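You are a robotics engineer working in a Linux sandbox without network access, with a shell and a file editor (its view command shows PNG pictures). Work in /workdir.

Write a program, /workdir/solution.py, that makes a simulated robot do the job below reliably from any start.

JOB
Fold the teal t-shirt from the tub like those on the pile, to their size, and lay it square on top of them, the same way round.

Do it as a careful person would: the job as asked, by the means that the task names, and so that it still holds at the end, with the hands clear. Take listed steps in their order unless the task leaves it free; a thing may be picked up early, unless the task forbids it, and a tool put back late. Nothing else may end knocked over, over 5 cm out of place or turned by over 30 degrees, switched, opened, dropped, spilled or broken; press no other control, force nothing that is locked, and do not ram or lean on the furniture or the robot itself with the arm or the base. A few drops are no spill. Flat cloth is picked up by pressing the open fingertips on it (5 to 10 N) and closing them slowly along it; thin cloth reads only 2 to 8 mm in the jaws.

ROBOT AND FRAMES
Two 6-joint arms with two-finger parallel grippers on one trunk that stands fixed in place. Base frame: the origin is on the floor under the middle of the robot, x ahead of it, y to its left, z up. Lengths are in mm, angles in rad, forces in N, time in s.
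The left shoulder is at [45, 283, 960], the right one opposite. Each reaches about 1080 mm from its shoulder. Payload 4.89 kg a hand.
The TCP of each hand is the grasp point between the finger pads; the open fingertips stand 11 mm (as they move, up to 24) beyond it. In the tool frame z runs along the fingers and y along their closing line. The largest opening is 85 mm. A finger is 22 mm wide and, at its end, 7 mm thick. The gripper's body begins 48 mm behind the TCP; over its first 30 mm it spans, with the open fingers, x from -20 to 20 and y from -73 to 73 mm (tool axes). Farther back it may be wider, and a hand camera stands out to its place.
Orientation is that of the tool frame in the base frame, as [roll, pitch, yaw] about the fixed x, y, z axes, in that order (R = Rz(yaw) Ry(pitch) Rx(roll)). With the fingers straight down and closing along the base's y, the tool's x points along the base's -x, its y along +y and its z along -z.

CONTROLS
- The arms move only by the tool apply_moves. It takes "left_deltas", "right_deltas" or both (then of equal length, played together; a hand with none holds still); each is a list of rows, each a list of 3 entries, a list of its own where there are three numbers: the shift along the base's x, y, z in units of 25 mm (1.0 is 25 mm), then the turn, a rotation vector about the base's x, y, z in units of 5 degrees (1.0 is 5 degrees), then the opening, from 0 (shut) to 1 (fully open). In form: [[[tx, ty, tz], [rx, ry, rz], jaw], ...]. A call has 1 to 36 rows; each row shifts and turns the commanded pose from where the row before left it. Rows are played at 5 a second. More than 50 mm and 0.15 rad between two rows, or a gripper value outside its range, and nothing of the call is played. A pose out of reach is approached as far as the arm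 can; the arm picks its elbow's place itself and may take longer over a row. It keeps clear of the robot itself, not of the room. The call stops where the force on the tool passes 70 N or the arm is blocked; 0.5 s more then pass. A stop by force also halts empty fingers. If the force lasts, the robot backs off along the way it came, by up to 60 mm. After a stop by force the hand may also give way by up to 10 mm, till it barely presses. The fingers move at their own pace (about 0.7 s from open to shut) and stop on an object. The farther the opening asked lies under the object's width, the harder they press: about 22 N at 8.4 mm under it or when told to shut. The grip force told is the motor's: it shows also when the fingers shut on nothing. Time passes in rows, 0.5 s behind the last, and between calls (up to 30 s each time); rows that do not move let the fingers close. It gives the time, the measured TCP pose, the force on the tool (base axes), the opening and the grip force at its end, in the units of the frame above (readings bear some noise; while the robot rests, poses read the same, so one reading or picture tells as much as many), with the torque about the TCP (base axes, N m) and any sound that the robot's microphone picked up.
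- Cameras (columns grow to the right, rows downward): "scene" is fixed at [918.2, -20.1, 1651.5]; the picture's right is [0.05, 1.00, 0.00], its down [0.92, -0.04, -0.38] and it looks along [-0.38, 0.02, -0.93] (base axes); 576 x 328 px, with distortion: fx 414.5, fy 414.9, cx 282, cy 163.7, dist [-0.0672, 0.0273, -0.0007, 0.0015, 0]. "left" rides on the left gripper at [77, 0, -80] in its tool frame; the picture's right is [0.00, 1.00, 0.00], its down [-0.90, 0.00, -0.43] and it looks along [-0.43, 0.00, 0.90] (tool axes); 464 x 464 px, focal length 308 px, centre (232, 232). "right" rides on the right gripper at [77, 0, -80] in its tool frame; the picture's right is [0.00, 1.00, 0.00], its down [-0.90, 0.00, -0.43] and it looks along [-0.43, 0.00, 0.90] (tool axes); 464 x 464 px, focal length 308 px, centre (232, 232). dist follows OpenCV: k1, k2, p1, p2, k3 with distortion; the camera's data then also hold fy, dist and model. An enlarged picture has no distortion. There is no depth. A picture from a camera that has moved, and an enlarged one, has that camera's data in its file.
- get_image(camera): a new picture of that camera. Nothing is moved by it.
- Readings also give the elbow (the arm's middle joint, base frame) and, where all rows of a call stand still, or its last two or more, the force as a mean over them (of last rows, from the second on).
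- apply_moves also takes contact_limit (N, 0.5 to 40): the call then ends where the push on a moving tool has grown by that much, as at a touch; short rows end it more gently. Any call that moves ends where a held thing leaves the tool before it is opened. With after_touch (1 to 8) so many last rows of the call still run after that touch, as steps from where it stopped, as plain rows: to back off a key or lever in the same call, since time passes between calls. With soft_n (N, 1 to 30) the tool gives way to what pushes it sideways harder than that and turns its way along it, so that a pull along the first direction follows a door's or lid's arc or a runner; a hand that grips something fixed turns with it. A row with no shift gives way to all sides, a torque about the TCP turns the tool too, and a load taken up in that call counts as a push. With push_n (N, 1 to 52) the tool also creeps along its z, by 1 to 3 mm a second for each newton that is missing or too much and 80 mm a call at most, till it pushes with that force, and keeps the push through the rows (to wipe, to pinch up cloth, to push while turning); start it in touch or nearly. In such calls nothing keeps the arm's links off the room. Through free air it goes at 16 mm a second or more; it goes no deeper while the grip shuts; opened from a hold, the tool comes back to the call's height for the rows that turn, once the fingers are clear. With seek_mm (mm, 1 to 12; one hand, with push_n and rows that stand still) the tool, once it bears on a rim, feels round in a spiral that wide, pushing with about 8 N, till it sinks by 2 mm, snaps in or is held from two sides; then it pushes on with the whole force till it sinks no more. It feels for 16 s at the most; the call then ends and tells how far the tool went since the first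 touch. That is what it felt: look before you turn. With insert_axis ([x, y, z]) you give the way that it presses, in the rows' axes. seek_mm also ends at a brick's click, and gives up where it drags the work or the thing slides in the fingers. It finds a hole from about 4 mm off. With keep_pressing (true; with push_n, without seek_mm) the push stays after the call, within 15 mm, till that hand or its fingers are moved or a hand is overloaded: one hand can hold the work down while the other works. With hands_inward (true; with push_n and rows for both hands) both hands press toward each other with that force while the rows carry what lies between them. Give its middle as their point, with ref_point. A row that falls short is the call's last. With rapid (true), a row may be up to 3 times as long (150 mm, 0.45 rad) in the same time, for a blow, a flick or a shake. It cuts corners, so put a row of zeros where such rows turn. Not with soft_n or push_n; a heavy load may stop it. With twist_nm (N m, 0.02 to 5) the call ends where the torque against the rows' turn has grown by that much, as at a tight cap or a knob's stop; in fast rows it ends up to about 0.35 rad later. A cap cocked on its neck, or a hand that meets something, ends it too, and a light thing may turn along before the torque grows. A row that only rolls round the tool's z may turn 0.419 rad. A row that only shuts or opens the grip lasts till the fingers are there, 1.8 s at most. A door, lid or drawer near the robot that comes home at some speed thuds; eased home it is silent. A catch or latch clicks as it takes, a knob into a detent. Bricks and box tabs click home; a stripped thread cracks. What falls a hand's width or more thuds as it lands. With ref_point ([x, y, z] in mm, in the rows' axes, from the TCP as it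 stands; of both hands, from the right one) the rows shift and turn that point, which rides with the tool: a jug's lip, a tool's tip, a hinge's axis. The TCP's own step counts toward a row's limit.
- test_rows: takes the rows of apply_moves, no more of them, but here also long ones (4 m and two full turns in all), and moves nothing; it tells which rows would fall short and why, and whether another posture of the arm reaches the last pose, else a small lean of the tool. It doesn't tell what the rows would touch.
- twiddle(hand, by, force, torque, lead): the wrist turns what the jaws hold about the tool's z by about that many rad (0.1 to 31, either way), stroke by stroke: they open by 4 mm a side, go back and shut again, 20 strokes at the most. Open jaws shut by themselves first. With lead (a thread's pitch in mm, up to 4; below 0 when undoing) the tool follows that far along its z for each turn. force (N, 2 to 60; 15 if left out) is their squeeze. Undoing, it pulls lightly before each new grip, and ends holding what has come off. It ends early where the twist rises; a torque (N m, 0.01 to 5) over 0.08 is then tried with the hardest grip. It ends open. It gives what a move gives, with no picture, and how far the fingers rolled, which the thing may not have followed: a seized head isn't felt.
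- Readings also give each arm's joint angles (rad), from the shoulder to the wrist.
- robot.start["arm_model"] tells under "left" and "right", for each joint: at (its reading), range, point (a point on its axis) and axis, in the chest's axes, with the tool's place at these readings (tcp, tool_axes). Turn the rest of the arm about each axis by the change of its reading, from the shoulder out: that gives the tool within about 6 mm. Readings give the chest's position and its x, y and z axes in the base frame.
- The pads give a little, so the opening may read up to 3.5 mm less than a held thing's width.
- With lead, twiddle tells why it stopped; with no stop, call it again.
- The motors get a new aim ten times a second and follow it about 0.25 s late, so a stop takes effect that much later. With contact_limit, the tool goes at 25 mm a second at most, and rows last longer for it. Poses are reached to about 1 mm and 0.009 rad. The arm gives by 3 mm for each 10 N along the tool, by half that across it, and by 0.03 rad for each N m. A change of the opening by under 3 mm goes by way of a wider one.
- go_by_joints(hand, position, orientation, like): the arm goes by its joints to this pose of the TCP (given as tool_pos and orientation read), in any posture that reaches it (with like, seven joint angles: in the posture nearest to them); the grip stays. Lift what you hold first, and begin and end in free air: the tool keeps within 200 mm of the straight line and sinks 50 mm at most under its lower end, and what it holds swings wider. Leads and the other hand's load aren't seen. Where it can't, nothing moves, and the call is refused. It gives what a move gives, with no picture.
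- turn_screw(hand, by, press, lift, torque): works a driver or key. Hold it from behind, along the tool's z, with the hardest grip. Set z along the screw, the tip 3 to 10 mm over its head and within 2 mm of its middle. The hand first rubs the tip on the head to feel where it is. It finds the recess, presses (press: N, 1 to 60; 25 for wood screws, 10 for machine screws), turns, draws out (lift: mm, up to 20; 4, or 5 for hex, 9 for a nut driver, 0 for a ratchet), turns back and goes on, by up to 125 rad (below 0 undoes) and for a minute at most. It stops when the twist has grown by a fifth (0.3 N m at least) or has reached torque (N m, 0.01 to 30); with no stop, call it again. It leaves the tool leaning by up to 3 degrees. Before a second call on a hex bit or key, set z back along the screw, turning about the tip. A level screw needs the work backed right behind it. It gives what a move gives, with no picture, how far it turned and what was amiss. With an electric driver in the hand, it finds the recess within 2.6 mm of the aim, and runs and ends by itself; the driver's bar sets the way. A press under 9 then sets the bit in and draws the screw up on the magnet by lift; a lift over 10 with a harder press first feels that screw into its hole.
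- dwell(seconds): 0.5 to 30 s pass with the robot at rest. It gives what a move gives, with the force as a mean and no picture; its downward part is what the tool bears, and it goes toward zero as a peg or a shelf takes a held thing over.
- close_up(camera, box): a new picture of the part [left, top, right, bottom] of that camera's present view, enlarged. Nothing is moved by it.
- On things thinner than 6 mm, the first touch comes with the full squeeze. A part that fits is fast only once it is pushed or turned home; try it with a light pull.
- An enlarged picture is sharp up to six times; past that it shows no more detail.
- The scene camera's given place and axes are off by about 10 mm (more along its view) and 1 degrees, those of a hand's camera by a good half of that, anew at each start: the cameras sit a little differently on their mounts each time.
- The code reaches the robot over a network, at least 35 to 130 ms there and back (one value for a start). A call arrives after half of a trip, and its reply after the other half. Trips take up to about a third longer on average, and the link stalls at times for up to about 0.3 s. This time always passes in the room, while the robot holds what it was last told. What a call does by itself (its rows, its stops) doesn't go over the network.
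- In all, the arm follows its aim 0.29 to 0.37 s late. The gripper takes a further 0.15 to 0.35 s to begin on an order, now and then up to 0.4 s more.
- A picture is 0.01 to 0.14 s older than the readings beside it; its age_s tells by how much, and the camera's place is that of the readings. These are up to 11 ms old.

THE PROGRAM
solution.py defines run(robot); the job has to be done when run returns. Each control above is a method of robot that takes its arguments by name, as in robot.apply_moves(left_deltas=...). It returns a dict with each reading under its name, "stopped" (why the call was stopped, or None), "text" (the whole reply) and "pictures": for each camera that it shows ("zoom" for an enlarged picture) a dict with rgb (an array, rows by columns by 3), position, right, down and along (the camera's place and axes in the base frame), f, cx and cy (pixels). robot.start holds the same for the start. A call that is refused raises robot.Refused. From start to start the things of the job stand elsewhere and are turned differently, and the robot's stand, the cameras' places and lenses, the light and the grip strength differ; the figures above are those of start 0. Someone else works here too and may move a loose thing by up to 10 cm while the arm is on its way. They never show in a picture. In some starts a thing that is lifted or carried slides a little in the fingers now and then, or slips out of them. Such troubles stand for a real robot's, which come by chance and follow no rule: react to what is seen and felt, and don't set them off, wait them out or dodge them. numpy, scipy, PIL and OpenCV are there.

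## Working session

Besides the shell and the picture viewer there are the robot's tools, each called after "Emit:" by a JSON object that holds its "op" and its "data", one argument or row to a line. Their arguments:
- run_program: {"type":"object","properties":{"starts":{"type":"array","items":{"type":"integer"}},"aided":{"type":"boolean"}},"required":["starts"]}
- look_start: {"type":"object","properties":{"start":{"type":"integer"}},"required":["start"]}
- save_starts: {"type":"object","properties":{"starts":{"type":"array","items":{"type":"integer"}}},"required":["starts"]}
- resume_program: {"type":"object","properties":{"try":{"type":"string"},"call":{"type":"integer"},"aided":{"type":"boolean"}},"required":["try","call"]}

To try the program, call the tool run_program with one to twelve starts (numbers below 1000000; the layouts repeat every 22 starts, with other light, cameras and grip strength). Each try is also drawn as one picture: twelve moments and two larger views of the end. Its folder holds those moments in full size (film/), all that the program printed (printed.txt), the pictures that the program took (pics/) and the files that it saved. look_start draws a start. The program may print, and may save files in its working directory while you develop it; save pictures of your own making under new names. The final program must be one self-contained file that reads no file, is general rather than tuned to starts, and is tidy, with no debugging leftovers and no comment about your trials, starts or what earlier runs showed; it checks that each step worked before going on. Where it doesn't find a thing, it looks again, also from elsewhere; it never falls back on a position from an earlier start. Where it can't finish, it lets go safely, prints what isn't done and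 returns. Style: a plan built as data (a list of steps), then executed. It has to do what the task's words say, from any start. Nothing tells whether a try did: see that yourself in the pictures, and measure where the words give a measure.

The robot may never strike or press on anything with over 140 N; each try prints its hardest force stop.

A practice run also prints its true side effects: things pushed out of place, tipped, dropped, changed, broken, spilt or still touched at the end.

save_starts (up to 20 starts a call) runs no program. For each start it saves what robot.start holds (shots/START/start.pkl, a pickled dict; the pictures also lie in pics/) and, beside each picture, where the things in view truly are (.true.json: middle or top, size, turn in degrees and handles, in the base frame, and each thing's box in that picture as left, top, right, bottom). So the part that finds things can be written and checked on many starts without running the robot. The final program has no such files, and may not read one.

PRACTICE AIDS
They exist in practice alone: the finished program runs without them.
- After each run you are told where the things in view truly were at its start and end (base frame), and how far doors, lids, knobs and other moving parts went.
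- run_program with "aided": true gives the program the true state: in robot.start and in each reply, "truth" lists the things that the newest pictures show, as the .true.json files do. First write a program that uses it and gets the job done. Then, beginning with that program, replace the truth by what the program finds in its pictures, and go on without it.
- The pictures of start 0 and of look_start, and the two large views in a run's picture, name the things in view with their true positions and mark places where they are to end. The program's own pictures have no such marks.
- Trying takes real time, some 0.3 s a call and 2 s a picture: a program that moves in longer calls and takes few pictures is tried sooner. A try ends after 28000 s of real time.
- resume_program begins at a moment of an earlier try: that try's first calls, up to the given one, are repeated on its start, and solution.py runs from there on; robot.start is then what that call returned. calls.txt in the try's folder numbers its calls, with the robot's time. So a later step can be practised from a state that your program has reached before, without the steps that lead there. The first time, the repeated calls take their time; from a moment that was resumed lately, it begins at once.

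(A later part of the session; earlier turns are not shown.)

View /workdir/pics/m0.png

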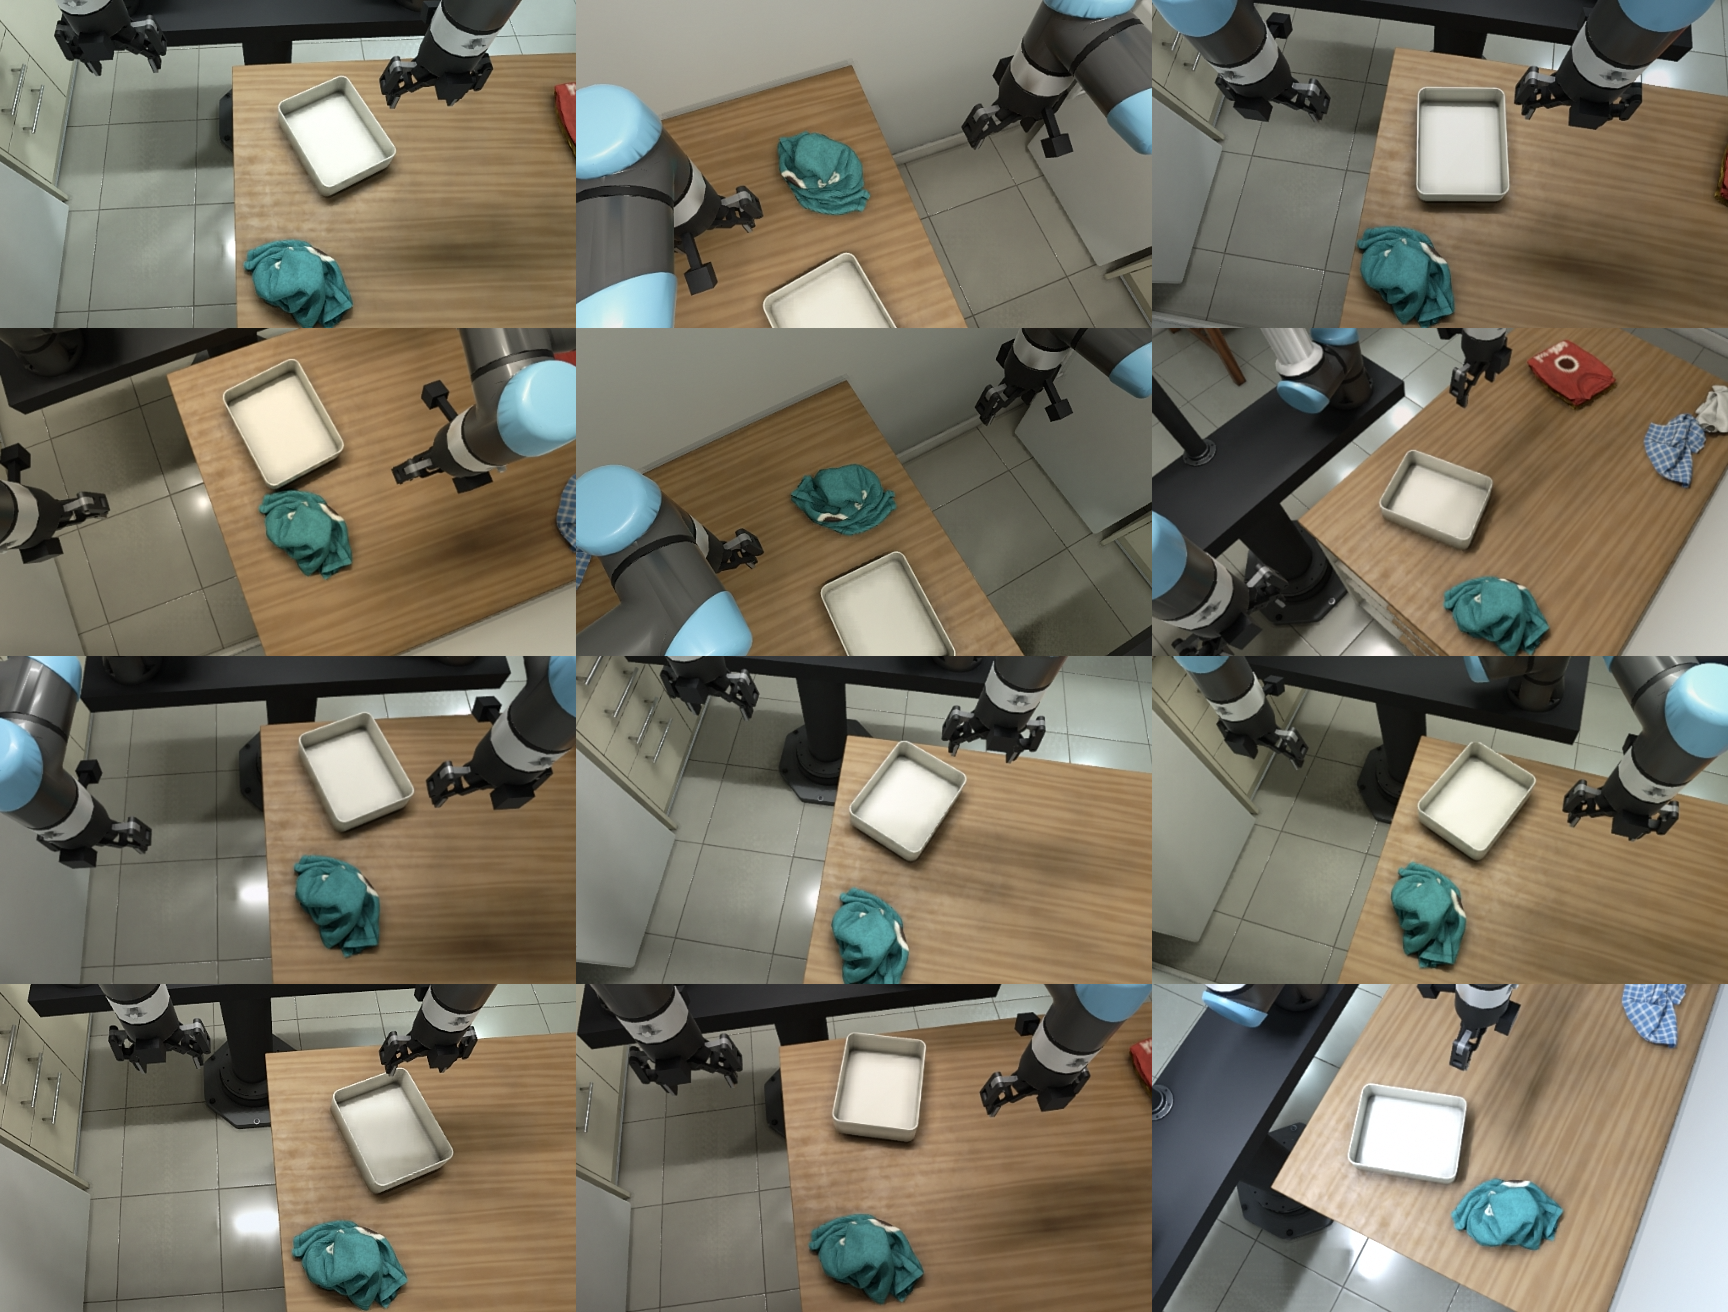

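View /workdir/pics/m1.png

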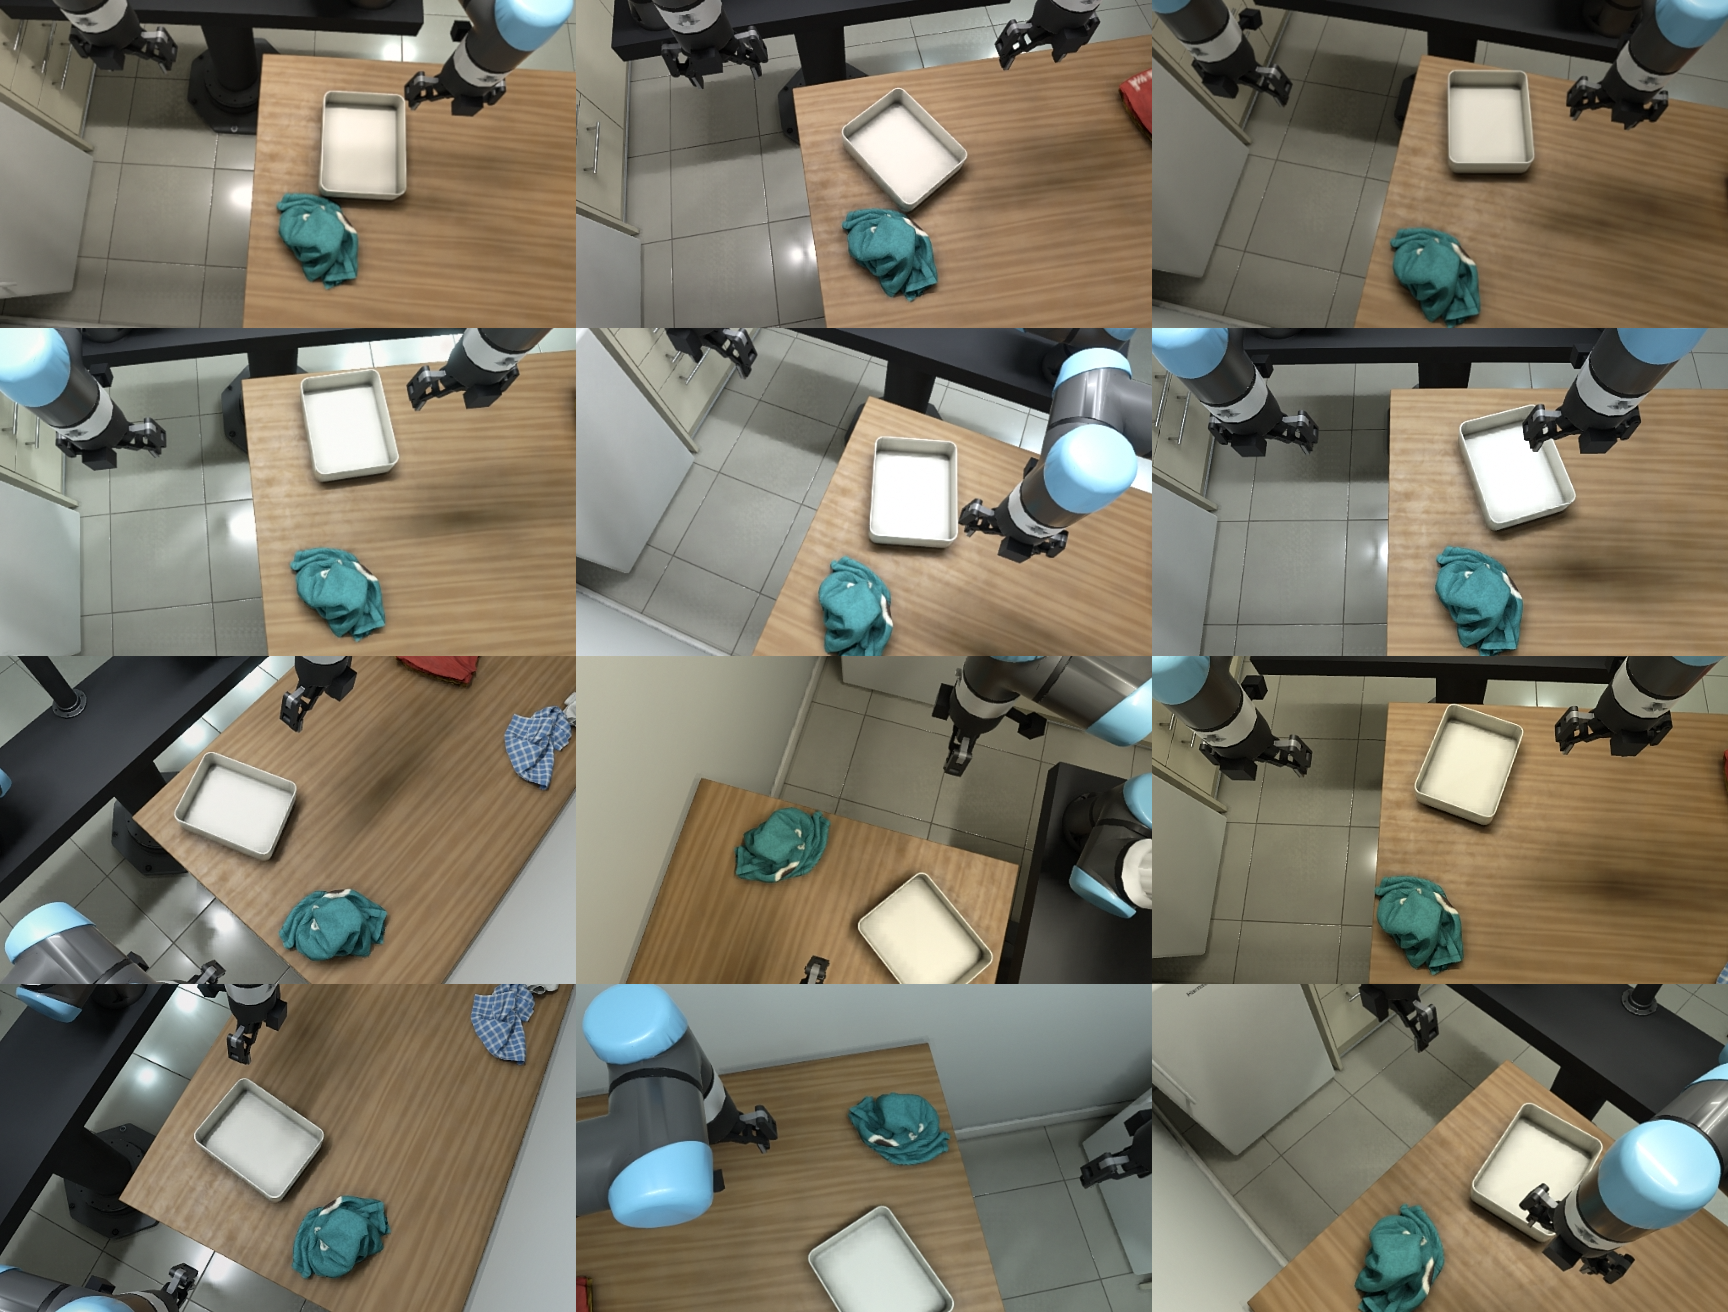

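```bash
cd /workdir; cat > lib.py <<'EOF'
import numpy as np, cv2, pickle, time
from scipy.spatial.transform import Rotation as Rot
def rpy2R(o): return Rot.from_euler('xyz',o).as_matrix()
def down(yaw=0,pitch=0,roll=0):
    """tool straight down, turned by yaw (deg) about z; pitch>0 leans fingers forward (along turned x)"""
    R0=np.diag([-1.,1,-1])
    return Rot.from_euler('z',yaw,degrees=True).as_matrix()@Rot.from_euler('y',-pitch,degrees=True).as_matrix()@Rot.from_euler('x',roll,degrees=True).as_matrix()@R0
class Arms:
    def __init__(s,robot):
        s.r=robot; s.last=robot.start
        s.p={h:np.array(robot.start[h+'_tool_pos'],float) for h in('left','right')}
        s.R={h:rpy2R(robot.start[h+'_orientation']) for h in('left','right')}
        s.j={h:(1.0 if robot.start[h+'_width']>70 else 0.0) for h in('left','right')}
        s.log=[]
    def sync(s,h):
        s.p[h]=np.array(s.last[h+'_tool_pos'],float); s.R[h]=rpy2R(s.last[h+'_orientation'])
    def rows(s,h,p=None,R=None,j=None,n=1):
        p=s.p[h] if p is None else np.array(p,float); R=s.R[h] if R is None else R; j=s.j[h] if j is None else j
        d=(p-s.p[h])/n/25; w=Rot.from_matrix(R@s.R[h].T).as_rotvec(degrees=True)/n/5
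        out=[[d.tolist(),w.tolist(),float(j)] for _ in range(n)]
        s.p[h]=p;s.R[h]=R;s.j[h]=j
        return out
    def need(s,h,p=None,R=None,j=None,step=45):
        p=s.p[h] if p is None else np.array(p,float); R=s.R[h] if R is None else R
        return int(max(1,np.ceil(np.linalg.norm(p-s.p[h])/step),np.ceil(np.linalg.norm(Rot.from_matrix(R@s.R[h].T).as_rotvec())/0.14)))
    def play(s,rows,**kw):
        n=len(next(iter(rows.values())))
        for i in range(0,n,36):
            s.last=s.r.apply_moves(**{h+'_deltas':v[i:i+36] for h,v in rows.items()},**kw)
            if s.last['stopped']: print('STOP',s.last['stopped']); break
        for h in rows:
            e=np.linalg.norm(np.array(s.last[h+'_tool_pos'])-s.p[h])
            if e>6: print('off',h,e,s.last['text'][:600])
            if s.last['stopped'] or e>6 or kw: s.sync(h)
        return s.last
    def go(s,step=45,n=1,kw={},**t):
        n=max([n]+[s.need(h,*v,step=step) for h,v in t.items()])
        return s.play({h:s.rows(h,*v,n=n) for h,v in t.items()},**kw)
    def snap(s,cam,name=None):
        r=s.r.get_image(camera=cam)
        return r['pictures'][cam]
EOF
cat > mk.sh <<'EOF'
#!/bin/bash
cat lib.py $1 > solution.py
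EOF
chmod +x mk.sh
cat > e1.py <<'EOF'
def run(robot):
    a=Arms(robot); t=time.time()
    out=[]
    for p,R in [((500,400,1300),down(0,-25)),((450,750,1300),down(0,-25)),((450,1000,1250),down(0,-25)),((450,900,1300),down(60,0))]:
        r=a.go(left=(p,R))
        print(r.keys(), r['pictures'].keys(), r['text'], r.get('truth'))
        r=robot.get_image(camera='left'); print(r.get('truth'))
        out.append(r)
    pickle.dump(out,open('out.pkl','wb'))
EOF
./mk.sh e1.py
```

```text
(no output)
```

Emit:
{"op": "run_program", "data": {
  "starts": [0],
  "aided": true
}}

```text
start 0: the program ran to its end; ended at 9 s after 8 calls; force stops 0; side effects: none; picture: runs/004_start0/film.png
truly, at the start (base frame, mm): teal t-shirt middle [806.0, 35.0, 777.0], its own corners (two of the hem, then the upper outer ends) [[820.0, -47.0, 742.0], [780.0, 31.0, 741.0], [896.0, 85.0, 741.0], [750.0, -40.0, 742.0]], the middle of its top edge [847.0, 134.0, 742.0], 16% lying open; washing tub middle [479.0, 142.0, 775.0], turned 24.0 degrees
truly, at the end (base frame, mm): teal t-shirt middle [806.0, 35.0, 777.0], its own corners (two of the hem, then the upper outer ends) [[820.0, -47.0, 742.0], [780.0, 31.0, 741.0], [896.0, 85.0, 741.0], [750.0, -40.0, 742.0]], the middle of its top edge [847.0, 134.0, 742.0], 16% lying open
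': [806.0, 35.0, 777.0], 'corners': [[716.0, 11.0, 747.0], [766.0, -80.0, 758.0], [909.0, 88.0, 746.0], [857.0, 141.0, 755.0]], 'top_z': 869.0, 'own_corners': [[820.0, -47.0, 742.0], [780.0, 31.0, 741.0], [896.0, 85.0, 741.0], [750.0, -40.0, 742.0]], 'lies_open': 0.16, 'neck': [847.0, 134.0, 742.0]}]
[{'name': 'teal t-shirt', 'centre': [806.0, 35.0, 777.0], 'corners': [[716.0, 11.0, 747.0], [766.0, -80.0, 758.0], [909.0, 88.0, 746.0], [857.0, 141.0, 755.0]], 'top_z': 869.0, 'own_corners': [[820.0, -47.0, 742.0], [780.0, 31.0, 741.0], [896.0, 85.0, 741.0], [750.0, -40.0, 742.0]], 'lies_open': 0.16, 'neck': [847.0, 134.0, 742.0]}]
dict_keys(['stopped', 'text', 't', 'left_tool_pos', 'left_orientation', 'left_force', 'left_torque', 'left_width', 'left_grasp_force', 'left_joint angles', 'left_elbow', 'right_tool_pos', 'right_orientation', 'right_force', 'right_torque', 'right_width', 'right_grasp_force', 'right_joint angles', 'right_elbow', "left joints allow a turn about the tool's z of", 'chest position', 'chest axes', 'truth', 'pictures']) dict_keys([]) t: 9.1
left_tool_pos: [448.4, 900.3, 1301.2]
left_orientation: [3.141, -0.002, -2.096]
left_force: [-0.1, -0.1, -0.3]
left_torque: [0.02, -0.01, 0.01]
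left_width: 85.1
left_grasp_force: 0.1
left_joint angles: [-1.108, 0.386, 0.0, 0.679, 1.065, 1.571, -0.065]
left_elbow: [137.2, 560.7, 1354.5]
right_tool_pos: [510.2, -231.7, 1117.4]
right_orientation: [3.142, 0.0, -3.141]
right_force: [-0.1, -0.7, 0.3]
right_torque: [-0.01, 0.0, 0.03]
right_width: 85.4
right_grasp_force: 0.0
right_joint angles: [0.119, -0.051, 0.0, 1.686, 1.634, 1.571, 0.119]
right_elbow: [38.2, -414.5, 1382.3]
left joints allow a turn about the tool's z of: [2.967, -2.967]
chest position: [-0.1, -0.1, 959.8]
chest axes: [[1.0, 0.0, 0.0001], [0.0, 1.0, 0.0001], [-0.0001, -0.0001, 1.0]] [{'name': 'teal t-shirt', 'centre': [806.0, 35.0, 777.0], 'corners': [[716.0, 11.0, 747.0], [766.0, -80.0, 758.0], [909.0, 88.0, 746.0], [857.0, 141.0, 755.0]], 'top_z': 869.0, 'own_corners': [[820.0, -47.0, 742.0], [780.0, 31.0, 741.0], [896.0, 85.0, 741.0], [750.0, -40.0, 742.0]], 'lies_open': 0.16, 'neck': [847.0, 134.0, 742.0]}]
[{'name': 'teal t-shirt', 'centre': [806.0, 35.0, 777.0], 'corners': [[716.0, 11.0, 747.0], [766.0, -80.0, 758.0], [909.0, 88.0, 746.0], [857.0, 141.0, 755.0]], 'top_z': 869.0, 'own_corners': [[820.0, -47.0, 742.0], [780.0, 31.0, 741.0], [896.0, 85.0, 741.0], [750.0, -40.0, 742.0]], 'lies_open': 0.16, 'neck': [847.0, 134.0, 742.0]}]
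```

```bash
cd /workdir; ls -R runs/004_start0; cat runs/004_start0/calls.txt; cat > mont.py <<'EOF'
import cv2,numpy as np,sys
def mont(files,out,cols=3,w=None,label=True):
    ims=[cv2.imread(f) if isinstance(f,str) else f for f in files]
    H=max(i.shape[0] for i in ims);W=max(i.shape[1] for i in ims)
    res=[]
    for f,i in zip(files,ims):
        c=np.zeros((H,W,3),np.uint8);c[:i.shape[0],:i.shape[1]]=i
        if w: c=cv2.resize(c,(w,int(H*w/W)),interpolation=cv2.INTER_AREA if w<W else cv2.INTER_CUBIC)
        if label and isinstance(f,str): cv2.putText(c,'/'.join(f.split('/')[-3::2])[-30:],(3,12),0,0.4,(0,255,255),1)
        res.append(c)
    while len(res)%cols: res.append(res[0]*0)
    cv2.imwrite(out,np.vstack([np.hstack(res[i:i+cols]) for i in range(0,len(res),cols)]))
if __name__=='__main__':
    mont(sys.argv[3:],'pics/m.png',int(sys.argv[1]),int(sys.argv[2]) or None)
EOF
python3 mont.py 2 0 runs/004_start0/pics/00[1-9]*.png
```

```text
runs/004_start0:
calls.txt
film
film.png
out.pkl
pics
printed.txt
solution.py

runs/004_start0/film:
00_0s.png
01_0s.png
02_0s.png
03_6s.png
04_6s.png
05_6s.png
06_6s.png
07_6s.png
08_6s.png
09_9s.png
10_9s.png
11_9s.png

runs/004_start0/pics:
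000_left.json
000_left.png
000_right.json
000_right.png
000_scene.json
000_scene.png
002_left.json
002_left.png
004_left.json
004_left.png
007_left.json
007_left.png
009_left.json
009_left.png
1 2.1 s apply_moves
2 2.2 s get_image
3 4.6 s apply_moves
4 4.6 s get_image
5 6.4 s apply_moves
6 6.5 s get_image
7 9.1 s apply_moves
8 9.2 s get_image
```

View /workdir/pics/m.png

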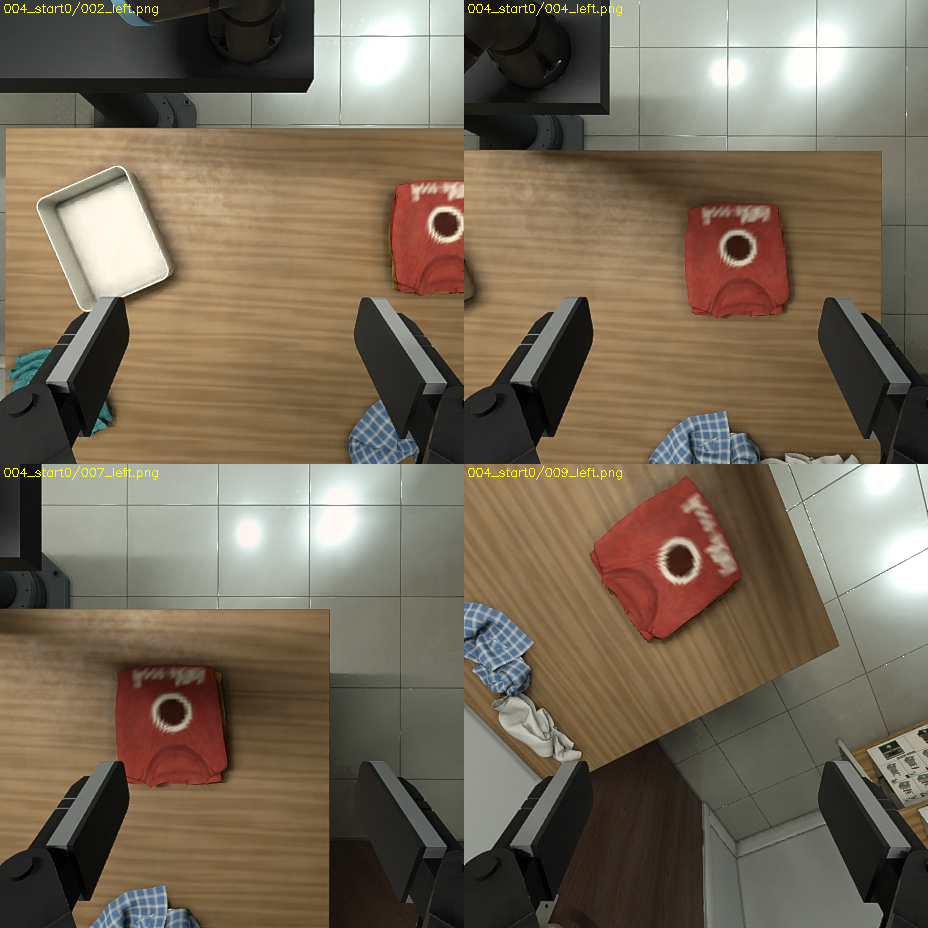

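View /workdir/runs/004_start0/film.png

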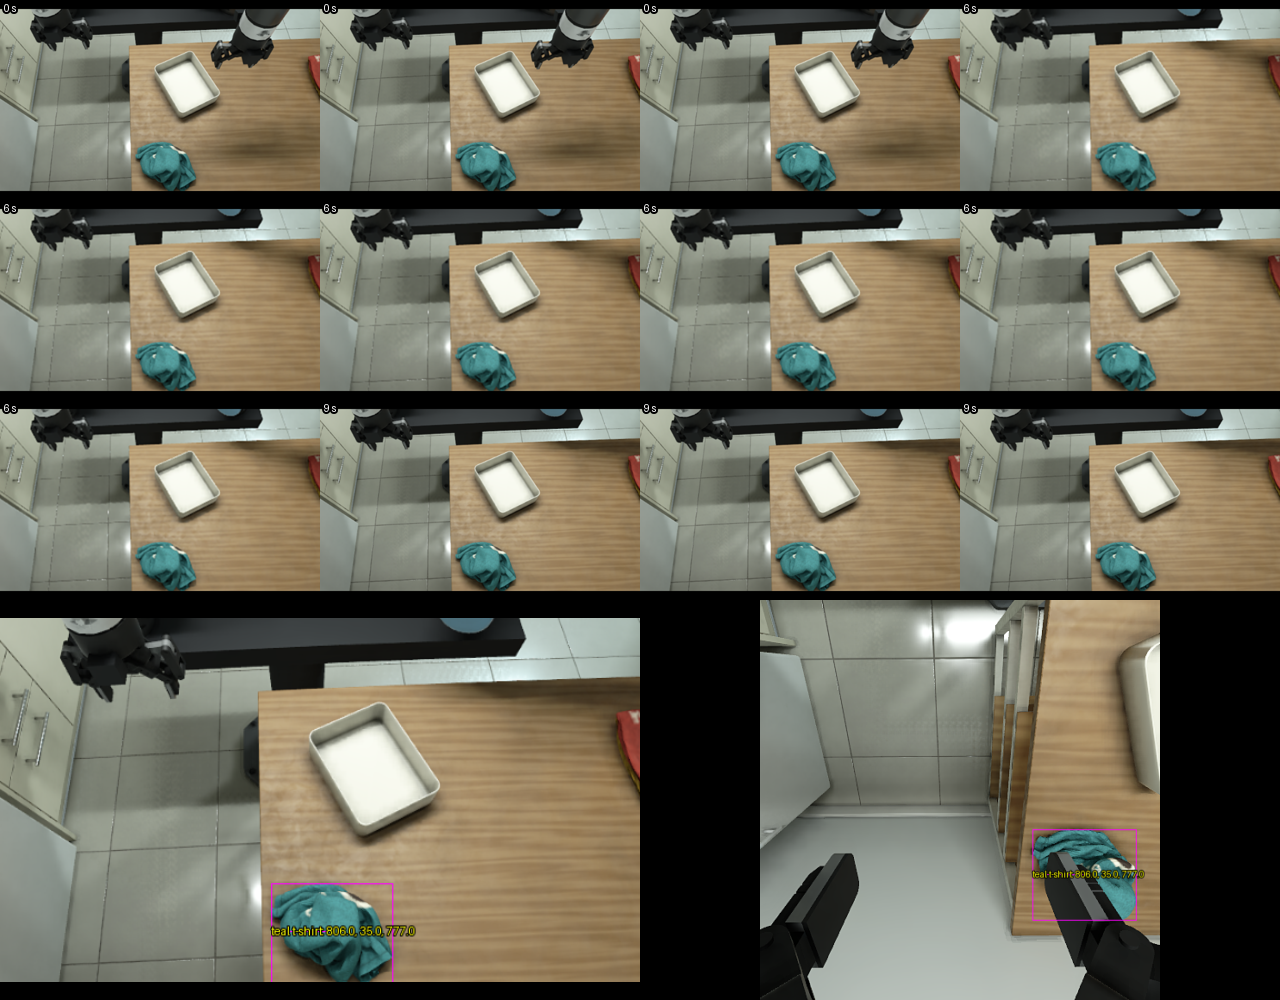

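```bash
cd /workdir; cat >> lib.py <<'EOF'
def project(c,P):
    d=np.asarray(P,float)-c['position']
    z=d@c['along']; z=np.where(z>1,z,np.nan)
    x=d@c['right']/z; y=d@c['down']/z
    if 'dist' in c and c['dist'] is not None:
        k1,k2,p1,p2,k3=c['dist']; r2=x*x+y*y; k=1+k1*r2+k2*r2*r2+k3*r2**3
        x,y=x*k+2*p1*x*y+p2*(r2+2*x*x), y*k+p1*(r2+2*y*y)+2*p2*x*y
    return np.stack([c['f']*x+c['cx'],c.get('fy',c['f'])*y+c['cy']],-1)
def backproj(c,uv,z):
    uv=np.asarray(uv,float); x=(uv[...,0]-c['cx'])/c['f']; y=(uv[...,1]-c['cy'])/c.get('fy',c['f'])
    if 'dist' in c:
        q=cv2.undistortPoints(np.stack([x,y],-1).reshape(-1,1,2),np.eye(3),np.array(c['dist'],float)).reshape(uv.shape); x,y=q[...,0],q[...,1]
    d=x[...,None]*c['right']+y[...,None]*c['down']+c['along']
    return c['position']+d*((z-c['position'][2])/d[...,2])[...,None]
EOF
cat > e1.py <<'EOF'
def run(robot):
    a=Arms(robot); t=time.time()
    out=[]
    for p,R in [((600,150,1400),down(0,-25)),((600,500,1400),down(0,-25)),((500,850,1400),down(0,-25))]:
        r=a.go(left=(p,R))
        r=robot.get_image(camera='left')
        out.append(r)
    pickle.dump(out,open('out.pkl','wb'))
EOF
./mk.sh e1.py
```

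```text
(no output)
```

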